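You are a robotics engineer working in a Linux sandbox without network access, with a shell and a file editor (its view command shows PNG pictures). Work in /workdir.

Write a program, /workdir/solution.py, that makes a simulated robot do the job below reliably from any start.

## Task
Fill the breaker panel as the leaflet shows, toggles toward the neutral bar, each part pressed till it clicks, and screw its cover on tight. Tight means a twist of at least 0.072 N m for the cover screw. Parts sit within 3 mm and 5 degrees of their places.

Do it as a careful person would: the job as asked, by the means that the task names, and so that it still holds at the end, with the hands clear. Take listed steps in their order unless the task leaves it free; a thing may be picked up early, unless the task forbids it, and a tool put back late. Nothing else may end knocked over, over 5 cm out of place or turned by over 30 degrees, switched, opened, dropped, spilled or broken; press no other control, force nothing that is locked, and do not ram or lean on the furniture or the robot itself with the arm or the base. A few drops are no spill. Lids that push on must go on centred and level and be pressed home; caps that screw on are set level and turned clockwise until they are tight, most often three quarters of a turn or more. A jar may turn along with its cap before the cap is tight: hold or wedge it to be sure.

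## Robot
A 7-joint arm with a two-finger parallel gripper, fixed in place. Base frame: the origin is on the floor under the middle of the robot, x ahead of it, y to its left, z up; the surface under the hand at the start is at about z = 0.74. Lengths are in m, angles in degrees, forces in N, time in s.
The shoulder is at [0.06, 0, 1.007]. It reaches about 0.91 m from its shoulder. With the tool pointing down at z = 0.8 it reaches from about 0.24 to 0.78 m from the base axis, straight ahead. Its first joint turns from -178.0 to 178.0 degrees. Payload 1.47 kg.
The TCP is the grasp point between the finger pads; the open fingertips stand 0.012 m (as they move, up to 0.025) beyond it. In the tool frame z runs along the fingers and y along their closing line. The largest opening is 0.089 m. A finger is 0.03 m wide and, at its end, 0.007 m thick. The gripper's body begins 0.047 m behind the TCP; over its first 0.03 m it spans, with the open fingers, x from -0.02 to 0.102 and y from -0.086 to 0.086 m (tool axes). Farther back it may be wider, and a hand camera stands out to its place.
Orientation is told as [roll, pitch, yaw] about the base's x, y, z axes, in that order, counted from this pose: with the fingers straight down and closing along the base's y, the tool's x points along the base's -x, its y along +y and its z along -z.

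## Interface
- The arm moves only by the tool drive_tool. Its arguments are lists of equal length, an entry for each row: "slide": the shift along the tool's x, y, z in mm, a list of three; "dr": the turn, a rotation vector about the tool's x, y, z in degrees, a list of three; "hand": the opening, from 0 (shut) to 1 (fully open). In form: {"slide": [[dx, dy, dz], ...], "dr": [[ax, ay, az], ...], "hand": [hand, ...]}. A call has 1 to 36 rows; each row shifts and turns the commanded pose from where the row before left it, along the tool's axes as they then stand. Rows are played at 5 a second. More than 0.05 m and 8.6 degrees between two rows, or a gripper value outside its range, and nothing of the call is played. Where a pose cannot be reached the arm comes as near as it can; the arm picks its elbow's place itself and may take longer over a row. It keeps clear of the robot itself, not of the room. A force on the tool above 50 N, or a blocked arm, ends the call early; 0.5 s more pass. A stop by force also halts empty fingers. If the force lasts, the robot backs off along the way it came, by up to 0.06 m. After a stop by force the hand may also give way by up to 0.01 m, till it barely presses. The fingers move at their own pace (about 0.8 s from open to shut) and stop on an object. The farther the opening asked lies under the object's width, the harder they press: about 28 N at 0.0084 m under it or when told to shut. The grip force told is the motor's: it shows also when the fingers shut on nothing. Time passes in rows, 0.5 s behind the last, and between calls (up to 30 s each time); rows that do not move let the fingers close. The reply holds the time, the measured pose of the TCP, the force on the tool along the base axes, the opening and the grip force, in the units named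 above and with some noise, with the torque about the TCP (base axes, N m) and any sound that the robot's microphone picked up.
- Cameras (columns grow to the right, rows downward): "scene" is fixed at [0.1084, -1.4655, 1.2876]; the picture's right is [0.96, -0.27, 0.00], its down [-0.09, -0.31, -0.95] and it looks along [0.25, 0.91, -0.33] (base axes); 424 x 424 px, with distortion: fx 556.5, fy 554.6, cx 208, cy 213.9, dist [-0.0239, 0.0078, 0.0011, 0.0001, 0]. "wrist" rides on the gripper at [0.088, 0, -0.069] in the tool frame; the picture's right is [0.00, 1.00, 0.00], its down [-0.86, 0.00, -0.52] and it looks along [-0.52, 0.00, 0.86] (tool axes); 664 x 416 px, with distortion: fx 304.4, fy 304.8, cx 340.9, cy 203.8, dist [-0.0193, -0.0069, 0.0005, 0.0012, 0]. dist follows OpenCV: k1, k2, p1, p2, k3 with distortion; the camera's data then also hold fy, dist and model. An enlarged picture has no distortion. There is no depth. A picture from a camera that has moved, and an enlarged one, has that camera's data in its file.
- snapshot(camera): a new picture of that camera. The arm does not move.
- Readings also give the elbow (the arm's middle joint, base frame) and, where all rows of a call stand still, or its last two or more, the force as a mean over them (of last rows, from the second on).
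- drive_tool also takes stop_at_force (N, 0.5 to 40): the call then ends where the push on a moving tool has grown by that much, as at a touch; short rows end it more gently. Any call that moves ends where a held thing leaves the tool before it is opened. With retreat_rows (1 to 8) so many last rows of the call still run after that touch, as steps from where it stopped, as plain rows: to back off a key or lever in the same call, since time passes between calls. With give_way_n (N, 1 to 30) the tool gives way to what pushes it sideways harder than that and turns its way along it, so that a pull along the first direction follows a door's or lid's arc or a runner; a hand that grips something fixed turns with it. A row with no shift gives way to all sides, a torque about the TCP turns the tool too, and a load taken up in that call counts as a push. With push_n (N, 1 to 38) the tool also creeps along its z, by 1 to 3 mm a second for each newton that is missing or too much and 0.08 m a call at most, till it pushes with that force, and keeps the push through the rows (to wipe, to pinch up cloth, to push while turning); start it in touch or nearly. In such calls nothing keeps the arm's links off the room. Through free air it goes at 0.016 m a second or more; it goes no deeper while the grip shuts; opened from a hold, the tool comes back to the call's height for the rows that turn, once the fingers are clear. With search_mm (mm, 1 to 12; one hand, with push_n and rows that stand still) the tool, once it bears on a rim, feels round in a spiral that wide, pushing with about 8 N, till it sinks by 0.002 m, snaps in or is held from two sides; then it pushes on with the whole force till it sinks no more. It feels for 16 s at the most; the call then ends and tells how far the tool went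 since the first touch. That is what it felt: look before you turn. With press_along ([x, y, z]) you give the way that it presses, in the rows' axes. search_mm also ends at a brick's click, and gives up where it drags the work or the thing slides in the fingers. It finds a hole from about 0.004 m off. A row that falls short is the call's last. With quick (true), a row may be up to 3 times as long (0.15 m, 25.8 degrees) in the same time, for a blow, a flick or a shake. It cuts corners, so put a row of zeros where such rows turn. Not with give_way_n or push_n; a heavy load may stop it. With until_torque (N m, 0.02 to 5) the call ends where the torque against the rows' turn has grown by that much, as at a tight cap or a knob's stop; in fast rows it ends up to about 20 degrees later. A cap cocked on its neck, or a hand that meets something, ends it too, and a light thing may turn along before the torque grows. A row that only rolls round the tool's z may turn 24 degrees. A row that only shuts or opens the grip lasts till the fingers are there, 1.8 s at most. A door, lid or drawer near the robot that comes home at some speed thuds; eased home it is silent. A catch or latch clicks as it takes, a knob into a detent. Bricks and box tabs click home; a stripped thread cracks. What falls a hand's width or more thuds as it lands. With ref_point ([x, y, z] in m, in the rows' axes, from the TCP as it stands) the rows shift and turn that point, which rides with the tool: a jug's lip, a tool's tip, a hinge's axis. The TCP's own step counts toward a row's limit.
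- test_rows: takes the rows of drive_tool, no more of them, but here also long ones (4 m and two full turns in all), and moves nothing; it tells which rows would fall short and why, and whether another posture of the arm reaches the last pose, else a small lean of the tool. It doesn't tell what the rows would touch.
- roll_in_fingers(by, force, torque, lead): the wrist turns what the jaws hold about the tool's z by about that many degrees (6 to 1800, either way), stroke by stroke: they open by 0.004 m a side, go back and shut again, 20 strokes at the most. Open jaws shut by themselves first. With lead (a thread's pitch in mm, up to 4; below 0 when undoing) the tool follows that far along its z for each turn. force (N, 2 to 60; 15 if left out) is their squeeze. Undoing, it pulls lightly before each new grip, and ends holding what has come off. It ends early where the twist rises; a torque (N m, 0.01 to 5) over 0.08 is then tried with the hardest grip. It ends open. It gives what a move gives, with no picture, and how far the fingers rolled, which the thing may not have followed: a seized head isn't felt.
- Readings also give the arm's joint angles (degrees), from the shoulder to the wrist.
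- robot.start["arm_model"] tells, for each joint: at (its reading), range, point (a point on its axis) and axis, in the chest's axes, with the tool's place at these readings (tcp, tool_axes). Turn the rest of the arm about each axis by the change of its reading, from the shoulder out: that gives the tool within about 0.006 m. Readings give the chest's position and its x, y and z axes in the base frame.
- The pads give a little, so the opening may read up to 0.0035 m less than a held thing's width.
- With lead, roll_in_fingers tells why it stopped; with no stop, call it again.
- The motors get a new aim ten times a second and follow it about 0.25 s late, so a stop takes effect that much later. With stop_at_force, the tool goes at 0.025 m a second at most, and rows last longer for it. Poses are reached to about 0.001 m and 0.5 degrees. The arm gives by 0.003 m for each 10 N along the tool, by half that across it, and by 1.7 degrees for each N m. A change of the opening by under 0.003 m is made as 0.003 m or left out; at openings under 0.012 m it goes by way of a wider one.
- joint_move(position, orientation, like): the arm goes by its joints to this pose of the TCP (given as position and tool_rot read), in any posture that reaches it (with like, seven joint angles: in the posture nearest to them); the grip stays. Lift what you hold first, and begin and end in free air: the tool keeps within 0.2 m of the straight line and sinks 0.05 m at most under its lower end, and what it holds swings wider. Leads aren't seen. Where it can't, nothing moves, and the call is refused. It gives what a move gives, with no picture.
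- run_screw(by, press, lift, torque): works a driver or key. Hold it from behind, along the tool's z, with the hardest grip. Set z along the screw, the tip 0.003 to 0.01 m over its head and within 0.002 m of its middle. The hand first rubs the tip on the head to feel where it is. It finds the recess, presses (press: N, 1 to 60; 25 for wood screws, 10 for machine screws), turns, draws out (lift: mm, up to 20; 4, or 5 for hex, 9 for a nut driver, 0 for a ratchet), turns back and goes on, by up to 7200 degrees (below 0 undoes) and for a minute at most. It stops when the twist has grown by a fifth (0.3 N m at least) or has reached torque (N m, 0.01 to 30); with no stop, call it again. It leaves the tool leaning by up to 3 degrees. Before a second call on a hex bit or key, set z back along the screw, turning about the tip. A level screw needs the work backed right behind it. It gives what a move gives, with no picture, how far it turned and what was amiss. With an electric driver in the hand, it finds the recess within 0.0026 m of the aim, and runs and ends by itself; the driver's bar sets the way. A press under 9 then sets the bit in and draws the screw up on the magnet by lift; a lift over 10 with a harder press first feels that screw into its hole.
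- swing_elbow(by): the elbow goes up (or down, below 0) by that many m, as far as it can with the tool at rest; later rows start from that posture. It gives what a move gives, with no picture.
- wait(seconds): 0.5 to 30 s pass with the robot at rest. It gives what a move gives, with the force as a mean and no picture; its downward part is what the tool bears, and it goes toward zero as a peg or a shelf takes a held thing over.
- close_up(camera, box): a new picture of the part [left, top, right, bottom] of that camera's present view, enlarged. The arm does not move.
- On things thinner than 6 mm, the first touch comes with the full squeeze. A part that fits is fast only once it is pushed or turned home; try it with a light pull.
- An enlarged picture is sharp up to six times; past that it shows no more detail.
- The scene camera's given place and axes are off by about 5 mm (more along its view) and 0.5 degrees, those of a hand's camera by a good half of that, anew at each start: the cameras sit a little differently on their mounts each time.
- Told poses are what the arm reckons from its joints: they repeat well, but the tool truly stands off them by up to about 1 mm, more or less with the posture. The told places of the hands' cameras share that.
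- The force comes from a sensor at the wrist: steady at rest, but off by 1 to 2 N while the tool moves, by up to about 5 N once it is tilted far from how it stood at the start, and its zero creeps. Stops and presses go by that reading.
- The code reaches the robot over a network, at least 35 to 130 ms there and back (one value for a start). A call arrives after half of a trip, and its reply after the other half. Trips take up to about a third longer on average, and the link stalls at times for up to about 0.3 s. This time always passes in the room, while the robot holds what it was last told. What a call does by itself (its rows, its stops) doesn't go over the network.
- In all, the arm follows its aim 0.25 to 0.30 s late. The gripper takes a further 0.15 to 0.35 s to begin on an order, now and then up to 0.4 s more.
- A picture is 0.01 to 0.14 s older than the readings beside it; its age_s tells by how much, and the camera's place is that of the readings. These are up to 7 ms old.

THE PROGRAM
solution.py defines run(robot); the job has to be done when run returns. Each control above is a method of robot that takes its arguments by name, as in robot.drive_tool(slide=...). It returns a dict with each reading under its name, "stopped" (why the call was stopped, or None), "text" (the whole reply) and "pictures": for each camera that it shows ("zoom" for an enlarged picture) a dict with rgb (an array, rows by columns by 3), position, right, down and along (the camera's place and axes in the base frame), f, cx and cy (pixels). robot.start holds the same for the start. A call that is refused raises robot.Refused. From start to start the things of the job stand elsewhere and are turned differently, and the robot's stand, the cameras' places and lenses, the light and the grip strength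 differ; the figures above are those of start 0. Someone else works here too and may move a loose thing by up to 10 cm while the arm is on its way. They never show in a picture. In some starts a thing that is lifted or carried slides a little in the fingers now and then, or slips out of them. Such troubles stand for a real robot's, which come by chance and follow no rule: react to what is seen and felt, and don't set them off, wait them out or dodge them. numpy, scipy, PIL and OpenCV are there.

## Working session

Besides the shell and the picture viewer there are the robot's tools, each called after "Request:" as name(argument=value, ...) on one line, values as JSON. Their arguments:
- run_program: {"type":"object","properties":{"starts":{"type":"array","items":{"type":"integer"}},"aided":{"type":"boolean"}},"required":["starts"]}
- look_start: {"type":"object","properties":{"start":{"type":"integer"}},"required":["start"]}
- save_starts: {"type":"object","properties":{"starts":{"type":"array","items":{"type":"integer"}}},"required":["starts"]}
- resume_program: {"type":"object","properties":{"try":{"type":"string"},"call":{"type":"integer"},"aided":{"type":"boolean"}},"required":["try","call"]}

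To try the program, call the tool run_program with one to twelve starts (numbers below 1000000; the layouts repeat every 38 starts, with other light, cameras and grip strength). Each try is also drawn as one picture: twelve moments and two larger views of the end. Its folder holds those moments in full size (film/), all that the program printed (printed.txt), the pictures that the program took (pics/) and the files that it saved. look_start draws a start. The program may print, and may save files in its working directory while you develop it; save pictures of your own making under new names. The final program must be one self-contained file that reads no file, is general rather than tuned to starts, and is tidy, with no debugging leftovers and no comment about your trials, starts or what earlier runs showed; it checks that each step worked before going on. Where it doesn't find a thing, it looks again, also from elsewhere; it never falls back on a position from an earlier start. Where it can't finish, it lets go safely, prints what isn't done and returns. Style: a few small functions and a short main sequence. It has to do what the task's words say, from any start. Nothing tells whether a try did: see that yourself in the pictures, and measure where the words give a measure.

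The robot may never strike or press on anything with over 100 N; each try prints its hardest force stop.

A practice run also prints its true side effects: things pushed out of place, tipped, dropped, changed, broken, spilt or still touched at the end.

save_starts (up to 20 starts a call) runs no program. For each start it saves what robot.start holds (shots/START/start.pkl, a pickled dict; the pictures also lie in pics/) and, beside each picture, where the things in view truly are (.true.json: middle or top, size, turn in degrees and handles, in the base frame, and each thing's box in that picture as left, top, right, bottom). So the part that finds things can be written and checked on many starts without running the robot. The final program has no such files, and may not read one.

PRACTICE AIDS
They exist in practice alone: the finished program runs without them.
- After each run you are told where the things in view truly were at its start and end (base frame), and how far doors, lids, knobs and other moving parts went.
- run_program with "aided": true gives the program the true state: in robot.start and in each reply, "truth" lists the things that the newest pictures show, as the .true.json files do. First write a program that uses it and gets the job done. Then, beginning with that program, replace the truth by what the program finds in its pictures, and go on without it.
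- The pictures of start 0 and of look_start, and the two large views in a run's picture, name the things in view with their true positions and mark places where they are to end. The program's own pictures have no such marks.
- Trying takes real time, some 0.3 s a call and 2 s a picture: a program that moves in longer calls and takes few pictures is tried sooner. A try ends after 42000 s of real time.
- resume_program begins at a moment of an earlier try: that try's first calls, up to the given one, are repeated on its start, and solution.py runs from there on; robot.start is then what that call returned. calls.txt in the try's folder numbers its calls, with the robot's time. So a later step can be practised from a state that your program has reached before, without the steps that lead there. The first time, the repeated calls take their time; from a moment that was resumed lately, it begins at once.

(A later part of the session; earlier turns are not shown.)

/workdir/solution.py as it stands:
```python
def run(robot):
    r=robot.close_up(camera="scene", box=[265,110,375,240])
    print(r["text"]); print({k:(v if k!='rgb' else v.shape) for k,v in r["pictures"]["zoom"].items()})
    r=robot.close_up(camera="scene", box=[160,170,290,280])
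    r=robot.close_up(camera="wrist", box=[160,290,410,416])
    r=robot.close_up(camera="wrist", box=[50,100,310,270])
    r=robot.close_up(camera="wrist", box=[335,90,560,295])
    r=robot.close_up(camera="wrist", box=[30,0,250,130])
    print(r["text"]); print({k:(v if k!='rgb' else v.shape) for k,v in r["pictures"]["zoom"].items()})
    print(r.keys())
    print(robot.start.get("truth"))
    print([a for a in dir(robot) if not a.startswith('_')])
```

View /workdir/runs/003_start0/film.png

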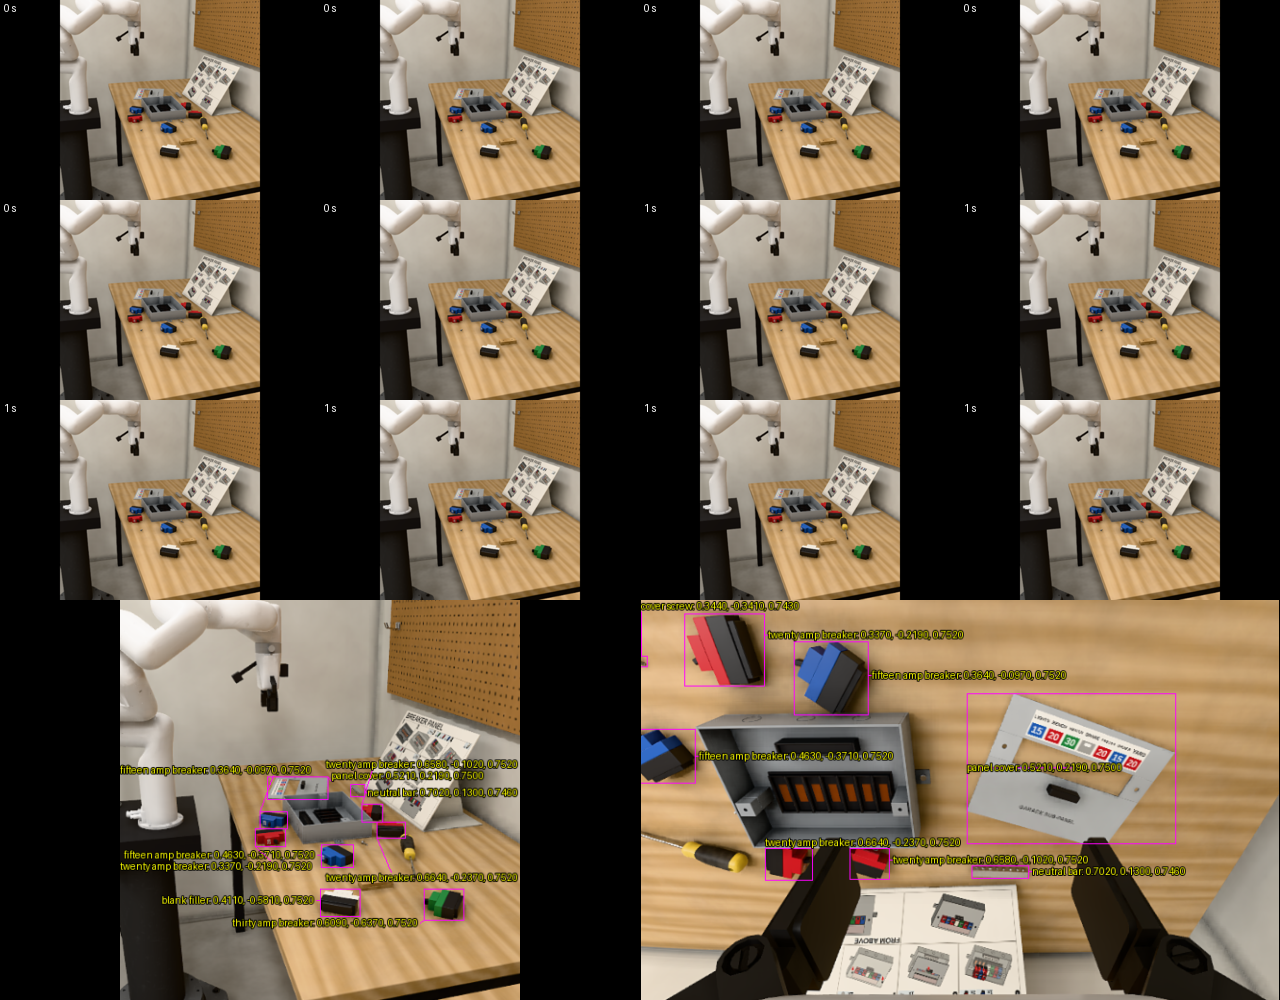

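View /tmp/m_wrist0.png

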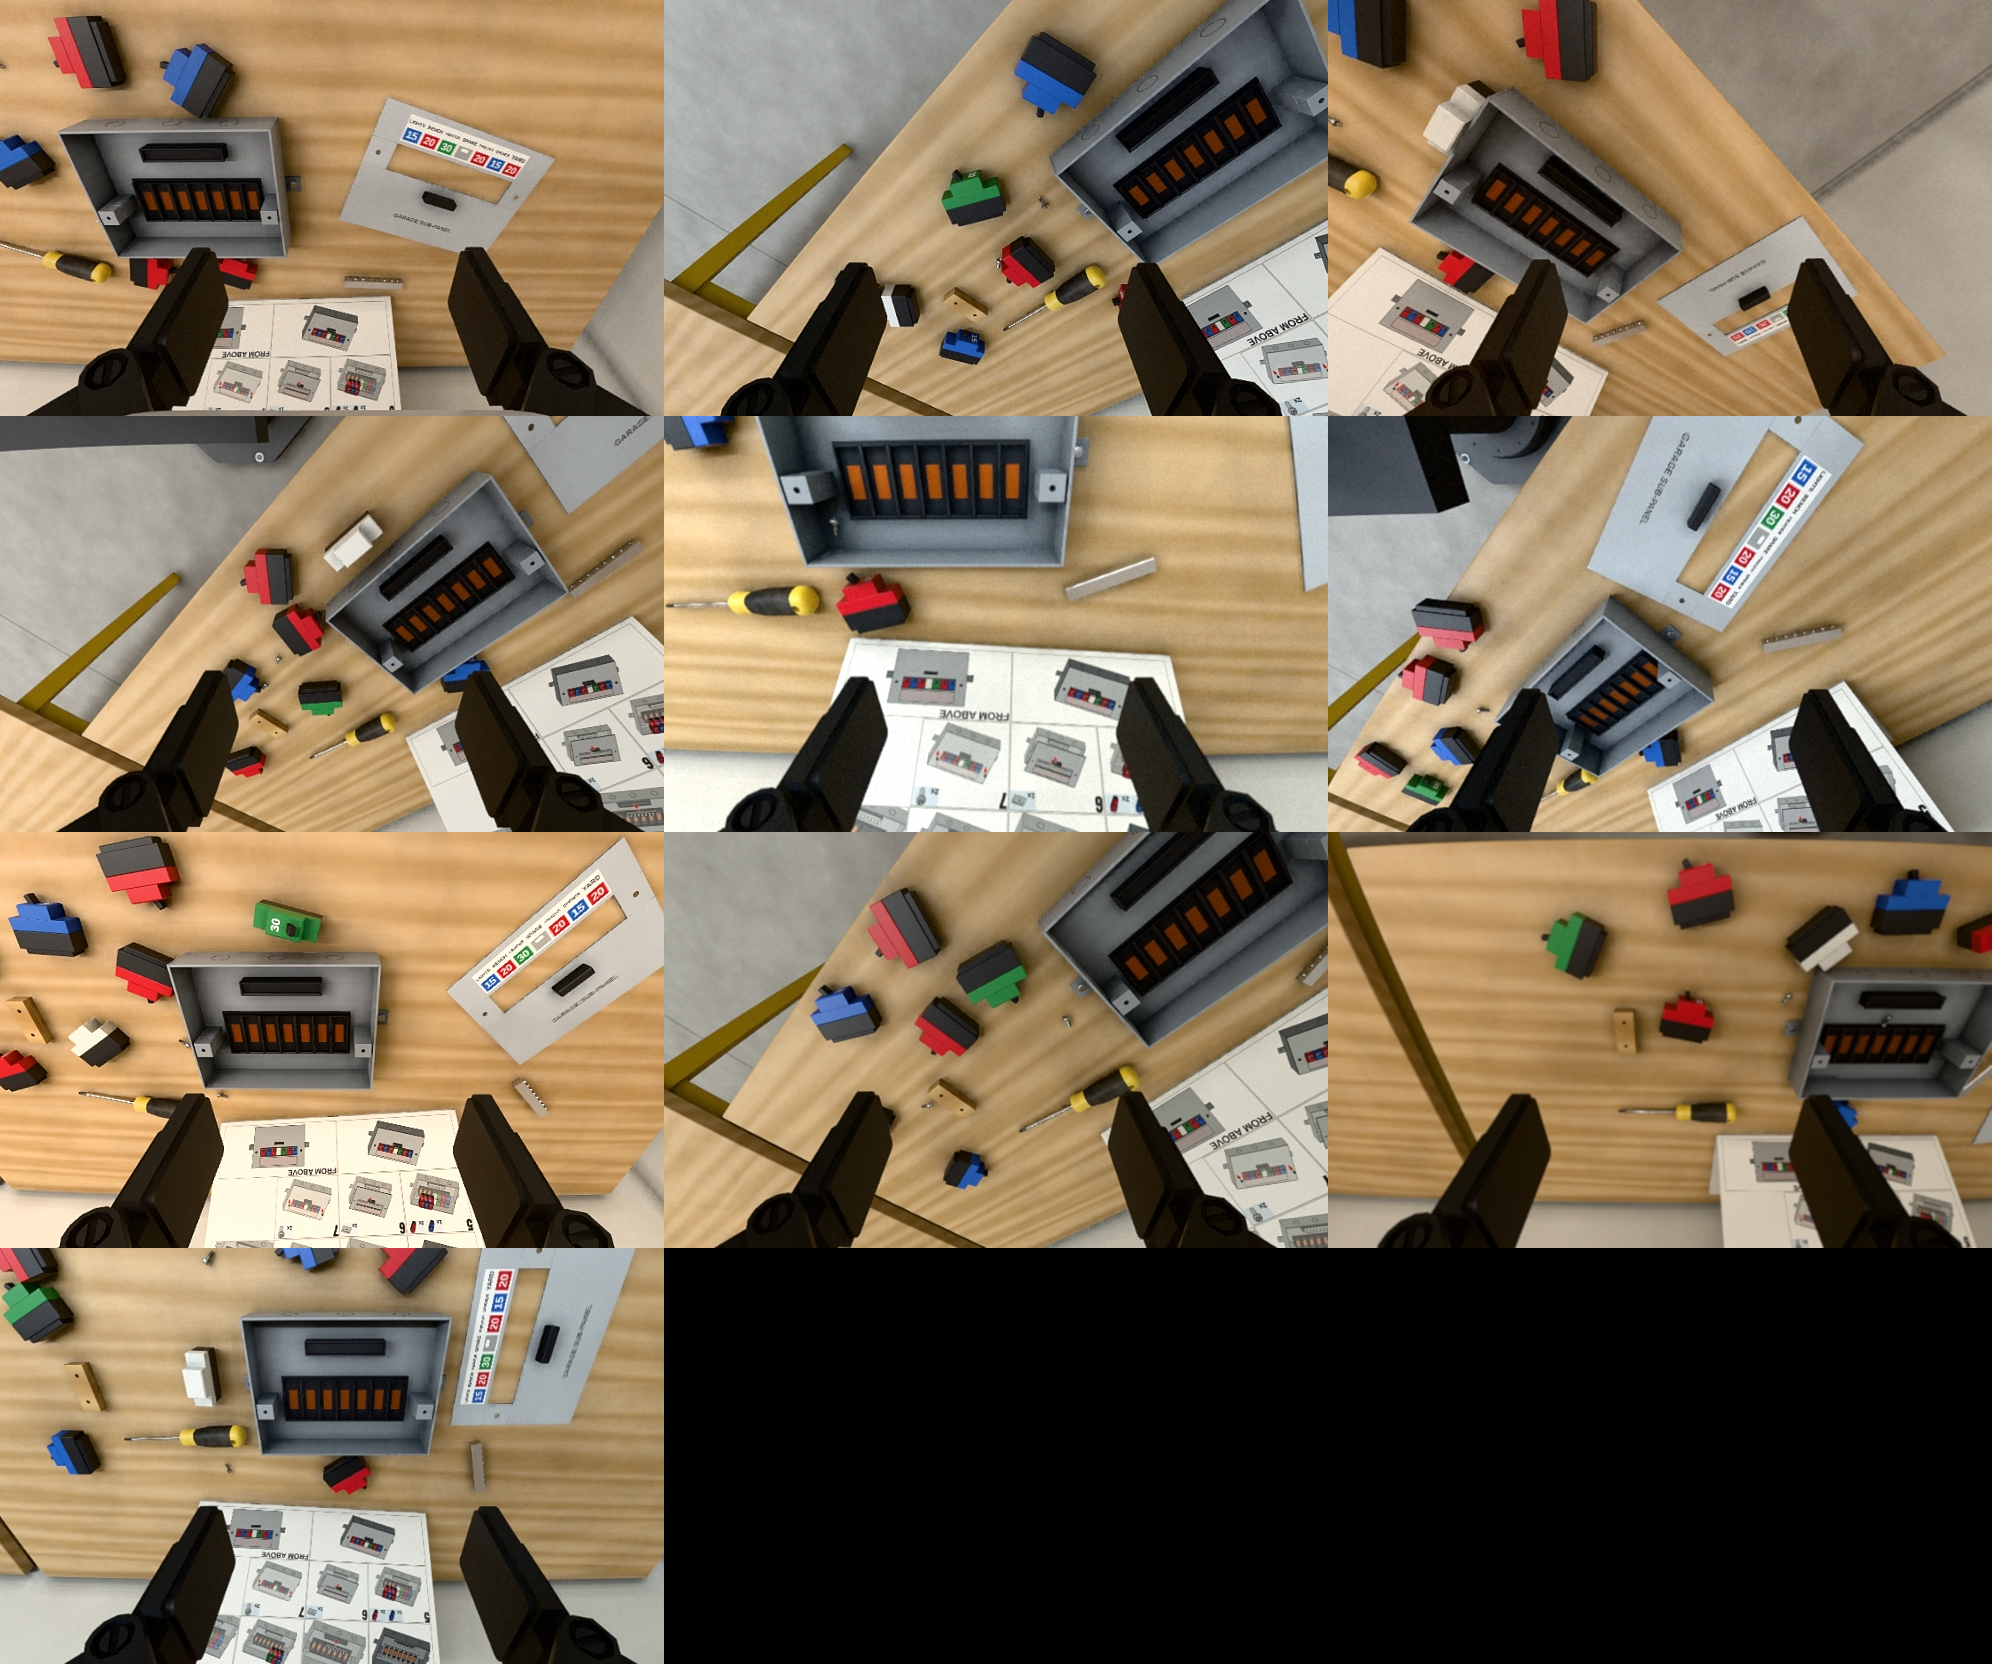

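View /tmp/m_scene0.png

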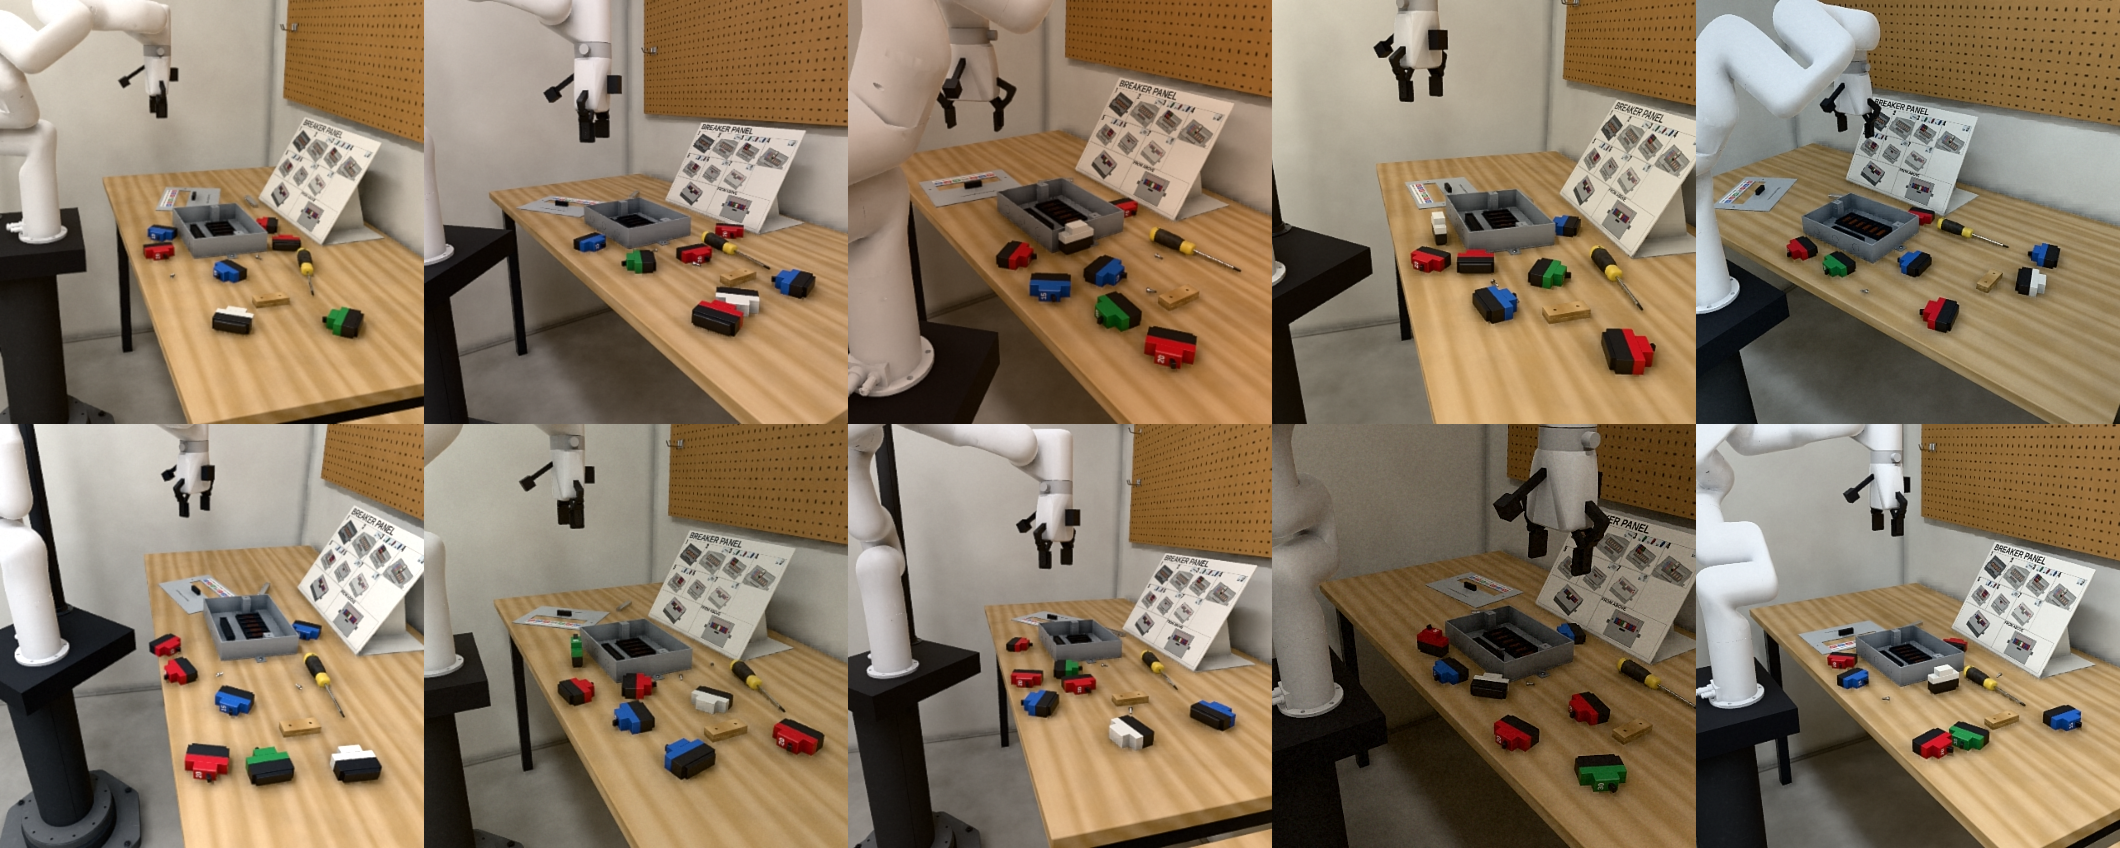

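```bash
mkdir -p /workdir/dev; cd /workdir; cat > dev/base0.py <<'E'
import numpy as np, cv2, pickle
from scipy.spatial.transform import Rotation as Rot
R0=np.diag([-1.,1.,-1.])
def rot_of(rpy): return Rot.from_euler('xyz',rpy,degrees=True).as_matrix()@R0
def rpy_of(R): return Rot.from_matrix(R@R0).as_euler('xyz',degrees=True)
def unit(v): v=np.asarray(v,float); return v/np.linalg.norm(v)
def down(yaw): return rot_of([0,0,yaw])
class Arm:
    def __init__(s,robot):
        s.r=robot; s.hand=robot.start['grip_width']/0.089; s.hand=min(1,s.hand); s.take(robot.start); s.n=0
    def take(s,rep):
        s.last=rep
        if 'position' in rep:
            s.p=np.array(rep['position'],float); s.R=rot_of(rep['tool_rot'])
        return rep
    def rows(s,p,R,step=0.04,ang=8.0):
        rv=Rot.from_matrix(s.R.T@R).as_rotvec()
        n=max(1,int(np.ceil(max(np.linalg.norm(p-s.p)/step,np.degrees(np.linalg.norm(rv))/ang))))
        sl=[];dr=[];Rc=s.R.copy()
        for i in range(n):
            sl.append((Rc.T@(p-s.p)/n*1000).tolist()); dr.append(np.degrees(rv/n).tolist())
            Rc=Rc@Rot.from_rotvec(rv/n).as_matrix()
        return sl,dr
    def move(s,p,R=None,hand=None,step=0.04,**kw):
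        p=np.asarray(p,float); R=s.R if R is None else R
        if hand is not None: s.hand=hand
        sl,dr=s.rows(p,R,step)
        for i in range(0,len(sl),36):
            rep=s.take(s.r.drive_tool(slide=sl[i:i+36],dr=dr[i:i+36],hand=[s.hand]*len(sl[i:i+36]),**kw))
        return rep
    def jm(s,p,R,**kw):
        return s.take(s.r.joint_move(position=list(map(float,p)),orientation=list(map(float,rpy_of(R))),**kw))
CAM_P=np.array([0.088,0,-0.069]); CAM_R=np.array([[0,1,0],[-.8562,0,-.5166],[-.5166,0,.8562]]).T
def cam_pose(eye,target,right):
    al=unit(np.array(target)-eye); r=unit(np.array(right)-al*(al@right)); d=np.cross(al,r)
    R=np.array([r,d,al]).T@CAM_R.T
    return np.array(eye)-R@CAM_P,R
def brief(rep):
    return ' | '.join(l for l in rep['text'].split('\n') if not l.startswith(('chest','elbow')))
E
cat dev/base0.py > solution.py; cat >> solution.py <<'E'
def run(robot):
    a=Arm(robot)
    p,R=cam_pose(np.array([0.45,-0.01,1.13]),[0.78,-0.01,0.87],np.array([0,1.,0]))
    r=a.move(p,R); print(r['text'], r.keys(), r['pictures'].keys())
    print(p,rpy_of(R))
    for box in ([170,60,510,320],[340,170,500,270],[190,170,350,270],[340,90,500,190],[190,90,350,190]):
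        robot.close_up(camera='wrist',box=box)
E
```

```text
(no output)
```

Request:
run_program(starts=[4])

```text
start 4: the program ran to its end; ended at 2 s after 6 calls; force stops 0; side effects: none; picture: runs/004_start4/film.png
truly, at the start (base frame, m): panel cover middle [0.448, 0.37, 0.75], turned 30.0 degrees; fifteen amp breaker middle [0.413, -0.287, 0.752], turned -85.0 degrees; twenty amp breaker middle [0.29, -0.027, 0.752], turned -16.0 degrees; thirty amp breaker middle [0.294, -0.152, 0.752], turned -11.0 degrees; blank filler middle [0.508, -0.543, 0.752], turned 108.0 degrees; twenty amp breaker middle [0.296, -0.435, 0.752], turned -75.0 degrees; fifteen amp breaker middle [0.63, -0.523, 0.752], turned -77.0 degrees; twenty amp breaker middle [0.61, -0.168, 0.752], turned 14.0 degrees; neutral bar middle [0.586, 0.107, 0.746], turned 112.0 degrees; cover screw middle [0.27, -0.262, 0.743], turned 159.0 degrees; cover screw middle [0.528, -0.189, 0.747], turned -66.0 degrees; breaker panel leaflet middle [0.78, -0.008, 0.873], turned -94.0 degrees; cross screwdriver middle [0.615, -0.336, 0.755], turned -86.0 degrees
truly, at the end (base frame, m): panel cover middle [0.448, 0.37, 0.75], turned 30.0 degrees; fifteen amp breaker middle [0.413, -0.287, 0.752], turned -85.0 degrees; twenty amp breaker middle [0.29, -0.027, 0.752], turned -16.0 degrees; thirty amp breaker middle [0.294, -0.152, 0.752], turned -11.0 degrees; blank filler middle [0.508, -0.543, 0.752], turned 108.0 degrees; twenty amp breaker middle [0.296, -0.435, 0.752], turned -75.0 degrees; fifteen amp breaker middle [0.63, -0.523, 0.752], turned -77.0 degrees; twenty amp breaker middle [0.61, -0.168, 0.752], turned 14.0 degrees; neutral bar middle [0.586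, 0.107, 0.746], turned 112.0 degrees; cover screw middle [0.27, -0.262, 0.743], turned 159.0 degrees; breaker panel leaflet middle [0.78, -0.008, 0.873], turned -94.0 degrees
clock: 1.2
position: [0.5561, -0.0093, 1.0972]
tool_rot: [0.1, -20.5, -0.1]
force: [0.6, 0.3, 0.5]
moment: [-0.03, 0.12, -0.01]
grip_width: 0.0887
grip_force: 0.1
joint angles: [85.2, -42.5, -62.1, 112.4, -47.3, 73.0, -148.0]
elbow: [0.0911, -0.1828, 1.2398]
joints allow a turn about the tool's z of: [350.0, -30.0]
chest position: [-0.0001, -0.0002, 1.0071]
chest axes: [[1.0, 0.0, 0.0001], [0.0, 1.0, 0.0], [-0.0001, 0.0, 1.0]] dict_keys(['stopped', 'text', 'clock', 'position', 'tool_rot', 'force', 'moment', 'grip_width', 'grip_force', 'joint angles', 'elbow', "joints allow a turn about the tool's z of", 'chest position', 'chest axes', 'pictures']) dict_keys([])
[ 0.55668355 -0.01        1.09648814] [  0.        -20.6609184   0.       ]
```

```bash
cd /workdir; cat > dev/mont.py <<'E'
import sys
from PIL import Image
# usage: mont.py out ncols scale files... ; a file may end in @180 to be rotated
out,n,sc=sys.argv[1],int(sys.argv[2]),float(sys.argv[3])
ims=[]
for f in sys.argv[4:]:
    rot=0
    if '@' in f: f,rot=f.split('@'); rot=int(rot)
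    im=Image.open(f).convert('RGB').rotate(rot,expand=True)
    ims.append(im.resize((int(im.width*sc),int(im.height*sc)),Image.LANCZOS))
w=max(i.width for i in ims);h=max(i.height for i in ims)
m=Image.new('RGB',(w*n,h*((len(ims)+n-1)//n)))
for k,im in enumerate(ims): m.paste(im,((k%n)*w,(k//n)*h))
m.save(out)
E
ls runs/004_start4/pics; P=runs/004_start4/pics; python3 dev/mont.py /tmp/a.png 2 1 $P/002_zoom.png@180 $P/003_zoom.png@180 $P/004_zoom.png@180 $P/005_zoom.png@180  $P/006_zoom.png@180
```

```text
000_scene.json
000_scene.png
000_wrist.json
000_wrist.png
002_zoom.json
002_zoom.png
003_zoom.json
003_zoom.png
004_zoom.json
004_zoom.png
005_zoom.json
005_zoom.png
006_zoom.json
006_zoom.png
```

View /tmp/a.png

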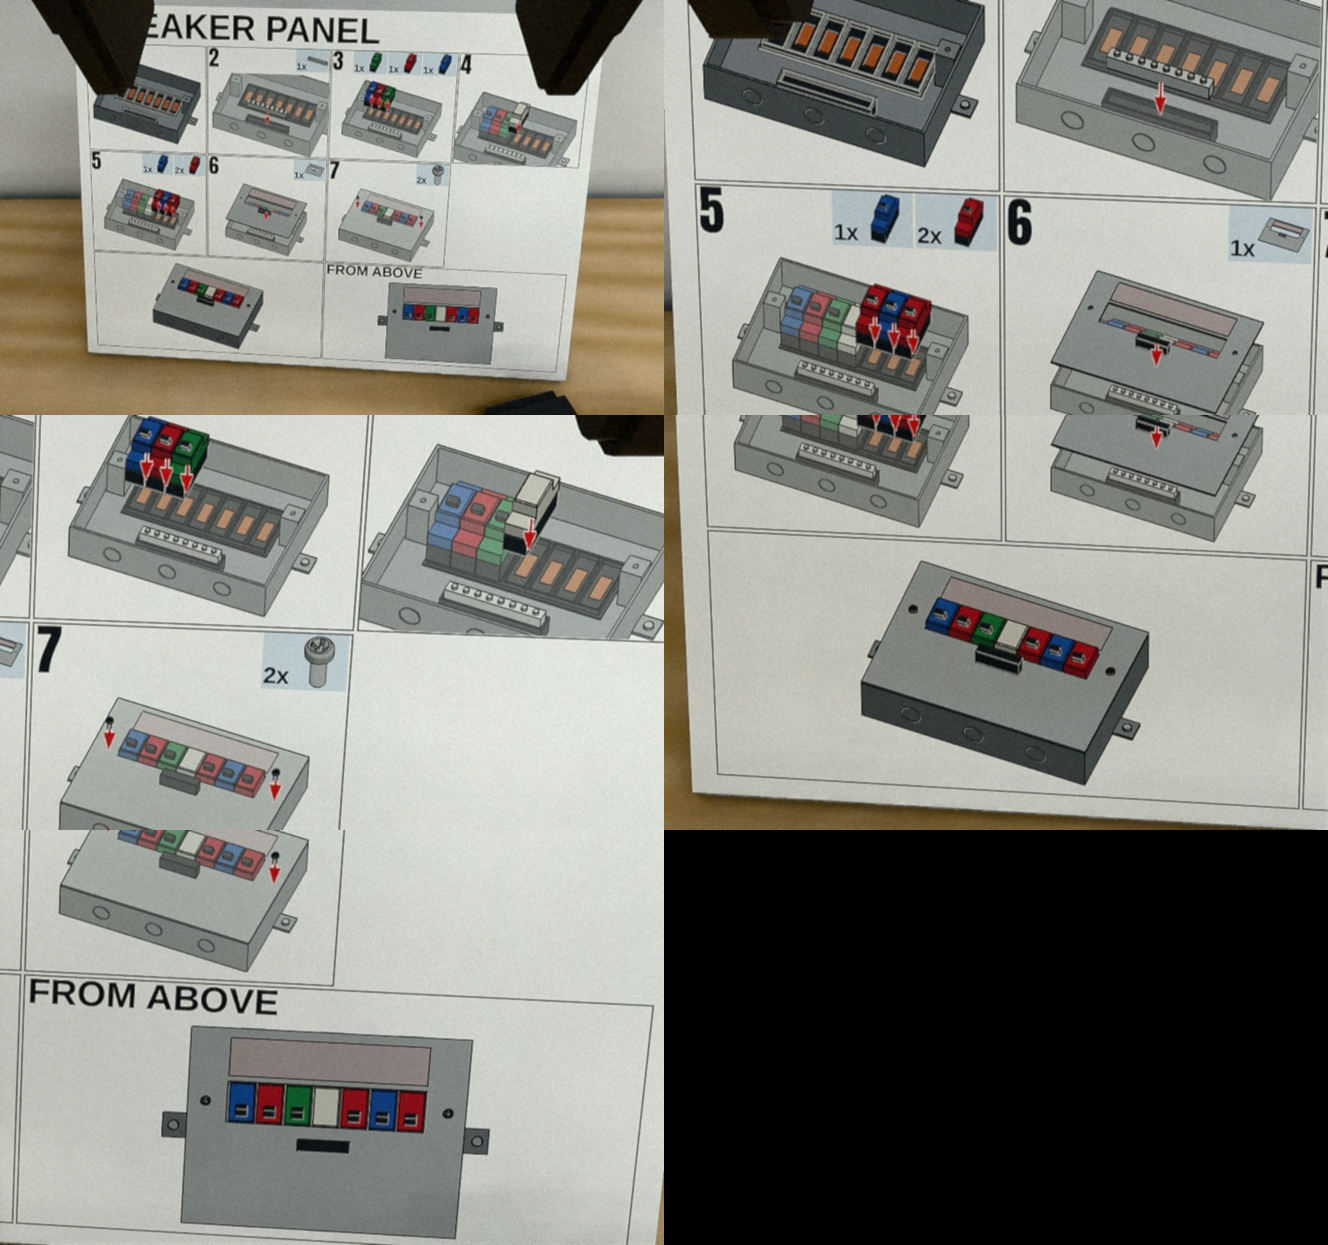

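```bash
cd /workdir
cat > dev/kin0.py <<'E'
class Kin:
    def __init__(s,start):
        m=start['arm_model']; s.q0=np.radians(m['at']); s.lim=np.radians(m['range'])
        C=np.array(start['chest axes']).T; c=np.array(start['chest position'])
        s.pt=np.array(m['point'])@C.T+c; s.ax=np.array([unit(C@a) for a in m['axis']])
        s.tcp=C@m['tcp']+c; s.R=Rot.from_matrix(C@np.array(m['tool_axes']).T).as_matrix()
        s.K=[np.array([[0,-a[2],a[1]],[a[2],0,-a[0]],[-a[1],a[0],0]]) for a in s.ax]; s.K2=[k@k for k in s.K]
    def fk(s,q):
        R=np.eye(3);t=np.zeros(3);P=np.zeros((7,3));A=np.zeros((7,3))
        for i,d in enumerate(q-s.q0):
            P[i]=R@s.pt[i]+t;A[i]=R@s.ax[i]
            R=R@(np.eye(3)+np.sin(d)*s.K[i]+(1-np.cos(d))*s.K2[i]); t=P[i]-R@s.pt[i]
        return R@s.tcp+t,R@s.R,P,A
    def ik(s,p,R,q,rest=None,it=60):
        q=q.copy();lo=s.lim[:,0]+0.1;hi=s.lim[:,1]-0.1
        for k in range(it):
            pp,RR,P,A=s.fk(q)
            e=np.r_[p-pp,0.25*cv2.Rodrigues(R@RR.T)[0].ravel()]
            if np.abs(e).max()<2e-4 and (rest is None or k>12): return q
            J=np.vstack([np.cross(A,pp-P).T,0.25*A.T])
            Ji=J.T@np.linalg.inv(J@J.T+(1e-5+0.02*(e@e))*np.eye(6))
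            dq=Ji@e
            if rest is not None and k<12: dq+=0.4*(np.eye(7)-Ji@J)@(rest-q)
            q=np.clip(q+dq*min(1,0.5/np.abs(dq).max()),lo,hi)
    def solve(s,p,R):
        az=np.arctan2(p[1]-0.2*R[1,2],p[0]-0.2*R[0,2]-0.06)
        j7=(az-np.arctan2(R[1,0],R[0,0])+np.pi)%(2*np.pi)-np.pi
        best=None
        for j in (j7,j7-np.sign(j7)*2*np.pi):
            rest=np.array([az,0,0,1.7,0,1.6,np.clip(j,-2.8,2.8)])
            q=s.ik(p,R,rest,rest)
            if q is not None: return q
E
cat dev/base0.py dev/kin0.py > /tmp/t.py; cat >> /tmp/t.py <<'E'
import time
st=pickle.load(open('shots/0/start.pkl','rb')); k=Kin(st)
p,R,P,A=k.fk(np.zeros(7)); print(p,R.round(2),P.round(4),A.round(2),sep='\n')
p,R,P,A=k.fk(np.radians([0,0,0,90,0,90,0])); print(p,R.round(2),P.round(4))
for tilt in (0,10,20,30,40,50,60,70):
  out=[]
  for off in (0,20,45,70):
    best=0
    for r in np.arange(0.6,0.95,0.005):
        R=Rot.from_euler('z',off,degrees=True).as_matrix()@Rot.from_euler('y',-tilt,degrees=True).as_matrix()@down(180)
        q=k.solve(np.array([r+0.06,0,0.765]),R)
        if q is not None: best=r;bq=q
    out.append(round(float(best),3))
  print(tilt,out,np.degrees(bq).round())
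E
time python3 /tmp/t.py
python3 - <<'E'
import json,numpy as np
for s in range(20):
    seen={}
    for c in ('scene','wrist'):
        for t in json.load(open(f'/workdir/shots/{s}/pics/000_{c}.true.json'))['things']:
            seen[(t['name'],tuple(t['centre']))]=t
    print(s,[(t['name'][:7],round(np.hypot(t['centre'][0]-.06,t['centre'][1]),3)) for t in seen.values() if not .27<np.hypot(t['centre'][0]-.06,t['centre'][1])<.70 and 'leaf' not in t['name']], [(t['name'][:11],t['tilt'],t['centre'][2]) for t in seen.values() if (('amp' in t['name'] or 'blank' in t['name'] or 'neut' in t['name']) and t['tilt']!=90) or ('cover screw'==t['name'] and (t['centre'][2]>.745 or abs(t['tilt']-80)>2))])
E
```

```text
[-4.09588218e-02 -2.42595747e-05  1.88941794e+00]
[[-1. -0.  0.]
 [ 0. -1.  0.]
 [ 0.  0.  1.]]
[[ 5.9900e-02  0.0000e+00  1.0070e+00]
 [ 5.9900e-02  0.0000e+00  1.0070e+00]
 [ 6.0000e-02  0.0000e+00  1.3000e+00]
 [ 1.1250e-01 -1.0000e-04  1.3000e+00]
 [ 3.5000e-02 -0.0000e+00  1.6426e+00]
 [ 3.5000e-02 -0.0000e+00  1.6426e+00]
 [-4.0900e-02 -0.0000e+00  1.7396e+00]]
[[ 0.  0.  1.]
 [ 0.  1.  0.]
 [ 0.  0.  1.]
 [ 0.  1.  0.]
 [ 0. -0.  1.]
 [ 0.  1. -0.]
 [ 0.  0.  1.]]
[ 5.30986186e-01 -1.40982277e-04  1.13068571e+00] [[ 1. -0. -0.]
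 [-0. -1. -0.]
 [-0.  0. -1.]] [[ 5.9900e-02  0.0000e+00  1.0070e+00]
 [ 5.9900e-02  0.0000e+00  1.0070e+00]
 [ 6.0000e-02  0.0000e+00  1.3000e+00]
 [ 1.1250e-01 -1.0000e-04  1.3000e+00]
 [ 4.5500e-01 -1.0000e-04  1.3775e+00]
 [ 4.5500e-01 -1.0000e-04  1.3775e+00]
 [ 5.3100e-01 -1.0000e-04  1.2805e+00]]
0 [0.725, 0.725, 0.725, 0.725] [ -0.  79.   0.  23.  -0.  77. -70.]
10 [0.765, 0.76, 0.75, 0.735] [ -4.  74.   5.  34.   5.  69. -75.]
20 [0.8, 0.795, 0.775, 0.745] [ -9.  75.  10.  35.  11.  66. -81.]
30 [0.83, 0.825, 0.8, 0.755] [-12.  79.  15.  30.  16.  66. -86.]
40 [0.855, 0.85, 0.815, 0.76] [-15.  83.  21.  27.  20.  67. -91.]
50 [0.87, 0.865, 0.825, 0.76] [-19.  85.  26.  29.  26.  66. -98.]
60 [0.87, 0.87, 0.835, 0.755] [ -23.   86.   29.   33.   34.   67. -105.]
70 [0.865, 0.87, 0.835, 0.75] [ -25.   91.   35.   29.   37.   71. -110.]
0 [('thirty ', np.float64(0.841))] []
1 [('fifteen', np.float64(0.8)), ('blank f', np.float64(0.703)), ('twenty ', np.float64(0.746)), ('neutral', np.float64(0.748)), ('cross s', np.float64(0.716))] []
2 [('neutral', np.float64(0.769))] [('blank fille', 0, 0.77)]
3 [('neutral', np.float64(0.719))] [('blank fille', 0, 0.77)]
4 [('twenty ', np.float64(0.232)), ('blank f', np.float64(0.704)), ('fifteen', np.float64(0.774))] [('cover screw', 80, 0.747)]
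5 [('blank f', np.float64(0.749))] []
6 [('twenty ', np.float64(0.798))] [('thirty amp ', 0, 0.776)]
7 [('fifteen', np.float64(0.779)), ('neutral', np.float64(0.703))] []
8 [] [('twenty amp ', 0, 0.776), ('cover screw', 88, 0.748)]
9 [('fifteen', np.float64(0.746))] [('blank fille', 0, 0.77)]
10 [('fifteen', np.float64(0.233)), ('twenty ', np.float64(0.234))] []
11 [('twenty ', np.float64(0.704)), ('cover s', np.float64(0.238))] []
12 [('panel c', np.float64(0.709)), ('thirty ', np.float64(0.777)), ('neutral', np.float64(0.769))] []
13 [('fifteen', np.float64(0.75)), ('neutral', np.float64(0.798))] []
14 [('twenty ', np.float64(0.244)), ('twenty ', np.float64(0.757))] [('thirty amp ', 0, 0.776), ('cover screw', 80, 0.749)]
15 [] [('fifteen amp', 0, 0.776)]
16 [('neutral', np.float64(0.746))] []
17 [('twenty ', np.float64(0.769))] []
18 [('twenty ', np.float64(0.236)), ('twenty ', np.float64(0.779))] []
19 [('fifteen', np.float64(0.251)), ('twenty ', np.float64(0.233))] []
real	0m36.070s
user	0m35.934s
sys	0m0.132s
```

```bash
cd /workdir; cat > dev/look0.py <<'E'
def view_pose(t,dist,az,tilt):
    """camera at dist from t, on the side az (deg), tilt from vertical"""
    a,b=np.radians([az,tilt]); e=np.array([np.cos(a)*np.sin(b),np.sin(a)*np.sin(b),np.cos(b)])
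    return cam_pose(np.array(t)+dist*e,t,np.array([np.sin(a),-np.cos(a),0]))
def goto(a,k,p,R):
    q=k.solve(p,R)
    if q is None: print('no ik',p); return None
    try: return a.jm(p,R,like=np.degrees(q).tolist())
    except Exception as e: print('refused',e); return None
def zoom(a,t,half):
    c=a.p+a.R@CAM_P; v=(a.R@CAM_R).T@(np.array(t)-c); w=a.r.start['pictures']['wrist']
    u=w['cx']+w['f']*v[0]/v[2]; vv=w['cy']+w['f']*v[1]/v[2]; h=w['f']*half/v[2]
    return a.r.close_up(camera='wrist',box=[int(max(0,u-h)),int(max(0,vv-h*.626)),int(min(664,u+h)),int(min(416,vv+h*.626))])
E
cat > dev/util.py <<'E'
import numpy as np,cv2,json
def load(f):
    c=json.load(open(f.replace('.png','.json'))); c={k:np.array(v) if isinstance(v,list) else v for k,v in c.items()}
    c['rgb']=cv2.imread(f)[:,:,::-1].copy(); return c
def proj(c,P):
    v=(np.asarray(P,float)-c['position'])@np.array([c['right'],c['down'],c['along']]).T
    x,y=v[...,0]/v[...,2],v[...,1]/v[...,2]
    if 'dist' in c:
        k1,k2,p1,p2,k3=c['dist'];r=x*x+y*y;g=1+k1*r+k2*r*r
        x,y=x*g+2*p1*x*y+p2*(r+2*x*x),y*g+p1*(r+2*y*y)+2*p2*x*y
    return np.stack([c['cx']+c['f']*x,c['cy']+c.get('fy',c['f'])*y],-1)
def back(c,uv,z):
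    x,y=(uv[0]-c['cx'])/c['f'],(uv[1]-c['cy'])/c.get('fy',c['f'])
    d=c['along']+x*c['right']+y*c['down']; return c['position']+d*(z-c['position'][2])/d[2]
E
python3 -c "
import sys; sys.path.insert(0,'dev')
from util import *
c=load('shots/9/pics/000_wrist.png'); print(back(c,(345,150),.745),back(c,(85,135),.755),cv2.__version__)
print(c['position'])
"
cat dev/base0.py dev/kin0.py dev/look0.py > solution.py; cat >> solution.py <<'E'
def run(robot):
    a=Arm(robot);k=Kin(robot.start)
    box=[0.51,-0.025,0.76]
    for az,tilt,d in ((0,0,.26),(90,0,.26),(-90,0,.26),(0,35,.27),(90,40,.27),(-90,40,.27),(170,40,.27)):
        p,R=view_pose(box,d,az,tilt); r=goto(a,k,p,R)
        if r: print(az,tilt,brief(r)); zoom(a,box,.16)
    for t,half,views in (([0.347,0.041,0.752],.07,((0,0,.2),(47,50,.22),(-43,50,.22),(137,50,.22))),
                   ([0.656,0.196,0.746],.07,((90,0,.2),(107,50,.22),(-73,50,.22))),
                   ([0.352,-0.196,0.743],.03,((0,0,.18),(-80,50,.22))),
                   ([0.453,0.23,0.745],.16,((0,0,.26),(90,0,.26),(0,50,.26),(90,50,.26))),
                   ([0.5,-0.405,0.755],.07,((0,0,.2),(-80,50,.22))),
                   ([0.493,-0.224,0.77],.07,((0,0,.22),(-93,55,.24),(-3,55,.24)))):
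        for az,tilt,d in views:
            p,R=view_pose(t,d,az,tilt); r=goto(a,k,p,R)
            if r: print(t,az,tilt,brief(r)); zoom(a,t,half)
E
```

```text
[ 0.53435348 -0.02557048  0.745     ] [ 0.50769357 -0.39529934  0.755     ] 4.12.0
[ 0.367  -0.0319  1.1757]
```

Request:
run_program(starts=[9])

```text
start 9: the program ran to its end; ended at 76 s after 46 calls; force stops 0; side effects: none; picture: runs/005_start9/film.png
truly, at the start (base frame, m): panel cover middle [0.453, 0.23, 0.75], turned -179.0 degrees; fifteen amp breaker middle [0.624, -0.488, 0.752], turned 89.0 degrees; twenty amp breaker middle [0.347, 0.041, 0.752], turned 47.0 degrees; thirty amp breaker middle [0.401, -0.44, 0.752], turned 23.0 degrees; blank filler middle [0.493, -0.224, 0.77], turned -93.0 degrees; twenty amp breaker middle [0.334, -0.432, 0.752], turned 103.0 degrees; fifteen amp breaker middle [0.33, -0.081, 0.752], turned 108.0 degrees; twenty amp breaker middle [0.671, -0.021, 0.752], turned -144.0 degrees; neutral bar middle [0.656, 0.196, 0.746], turned -163.0 degrees; cover screw middle [0.659, -0.231, 0.744], turned -164.0 degrees; cover screw middle [0.352, -0.196, 0.743], turned -169.0 degrees
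truly, at the end (base frame, m): panel cover middle [0.453, 0.23, 0.75], turned -179.0 degrees; fifteen amp breaker middle [0.624, -0.488, 0.752], turned 89.0 degrees; twenty amp breaker middle [0.347, 0.041, 0.752], turned 47.0 degrees; thirty amp breaker middle [0.401, -0.44, 0.752], turned 23.0 degrees; blank filler middle [0.493, -0.224, 0.77], turned -93.0 degrees; twenty amp breaker middle [0.334, -0.432, 0.752], turned 103.0 degrees; fifteen amp breaker middle [0.33, -0.081, 0.752], turned 108.0 degrees; twenty amp breaker middle [0.671, -0.021, 0.752], turned -144.0 degrees; neutral bar middle [0.656, 0.196, 0.746], turned -163.0 degrees; cover screw middle [0.352, -0.196, 0.743], turned -169.0 degrees; cross screwdriver middle [0.596, -0.289, 0.755], turned -86.0 degrees; breaker panel leaflet middle [0.843, -0.093, 0.873], turned -94.0 degrees
0.0888 | grip_force: 0.1 | joint angles: [-33.8, -19.3, -6.7, 169.2, 72.8, 18.4, -108.6]
[0.352, -0.196, 0.743] -80 50 clock: 53.1 | position: [0.3625, -0.258, 0.8474] | tool_rot: [-0.2, -18.6, 100.0] | force: [0.0, 0.0, 0.1] | moment: [0.01, 0.01, -0.01] | grip_width: 0.0888 | grip_force: 0.1 | joint angles: [-41.2, 7.8, -4.7, 127.3, 12.7, 61.1, 26.4]
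[0.453, 0.23, 0.745] 0 0 clock: 55.5 | position: [0.4128, 0.2305, 0.9012] | tool_rot: [0.0, 31.5, 179.9] | force: [0.4, 0.0, -0.1] | moment: [0.04, 0.05, 0.03] | grip_width: 0.0888 | grip_force: 0.2 | joint angles: [29.9, -15.4, 6.6, 152.9, -46.3, 23.1, 76.9]
[0.453, 0.23, 0.745] 90 0 clock: 60.0 | position: [0.4534, 0.1901, 0.9006] | tool_rot: [-0.2, 31.0, -90.1] | force: [-0.1, -0.2, 0.2] | moment: [0.03, 0.01, -0.02] | grip_width: 0.0888 | grip_force: 0.0 | joint angles: [21.6, -4.5, -7.4, 138.1, 42.4, 46.7, -105.5]
[0.453, 0.23, 0.745] 0 50 clock: 63.5 | position: [0.5464, 0.2306, 0.875] | tool_rot: [0.0, -19.2, 179.8] | force: [0.2, -0.1, 0.2] | moment: [0.0, 0.02, -0.02] | grip_width: 0.0888 | grip_force: 0.0 | joint angles: [21.2, 32.6, 1.4, 85.6, 6.6, 79.6, 20.5]
[0.453, 0.23, 0.745] 90 50 clock: 65.6 | position: [0.4531, 0.3236, 0.875] | tool_rot: [-0.2, -19.0, -89.9] | force: [0.0, -0.3, 0.1] | moment: [0.04, -0.01, 0.0] | grip_width: 0.0888 | grip_force: 0.0 | joint angles: [46.1, 23.2, -1.2, 100.9, -13.6, 70.2, -38.9]
[0.5, -0.405, 0.755] 0 0 clock: 68.7 | position: [0.4595, -0.4055, 0.8505] | tool_rot: [-0.2, 30.9, -180.0] | force: [0.1, 0.1, -0.2] | moment: [0.02, 0.01, 0.01] | grip_width: 0.0888 | grip_force: 0.0 | joint angles: [-60.3, 18.9, 10.8, 120.1, 45.7, 28.7, -89.1]
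no ik [ 0.51092764 -0.46697372  0.85962927]
[0.493, -0.224, 0.77] 0 0 clock: 70.5 | position: [0.4534, -0.2238, 0.8855] | tool_rot: [0.0, 31.2, 179.9] | force: [0.1, -0.3, 0.0] | moment: [0.07, 0.02, 0.05] | grip_width: 0.0888 | grip_force: 0.0 | joint angles: [-28.1, -7.1, -2.5, 147.8, 52.5, 19.0, -77.8]
[0.493, -0.224, 0.77] -93 55 clock: 73.8 | position: [0.4889, -0.3123, 0.8805] | tool_rot: [0.1, -23.9, 86.8] | force: [0.3, -0.7, 0.4] | moment: [0.08, 0.06, 0.01] | grip_width: 0.0888 | grip_force: 0.1 | joint angles: [-46.9, 28.5, 4.1, 92.8, 16.6, 75.3, 43.5]
[0.493, -0.224, 0.77] -3 55 clock: 75.9 | position: [0.5816, -0.2284, 0.8801] | tool_rot: [0.0, -23.8, 177.0] | force: [0.0, -0.2, 0.0] | moment: [0.01, 0.0, -0.03] | grip_width: 0.0888 | grip_force: 0.1 | joint angles: [-19.2, 45.2, -2.2, 64.3, -5.7, 93.2, -17.3]
```

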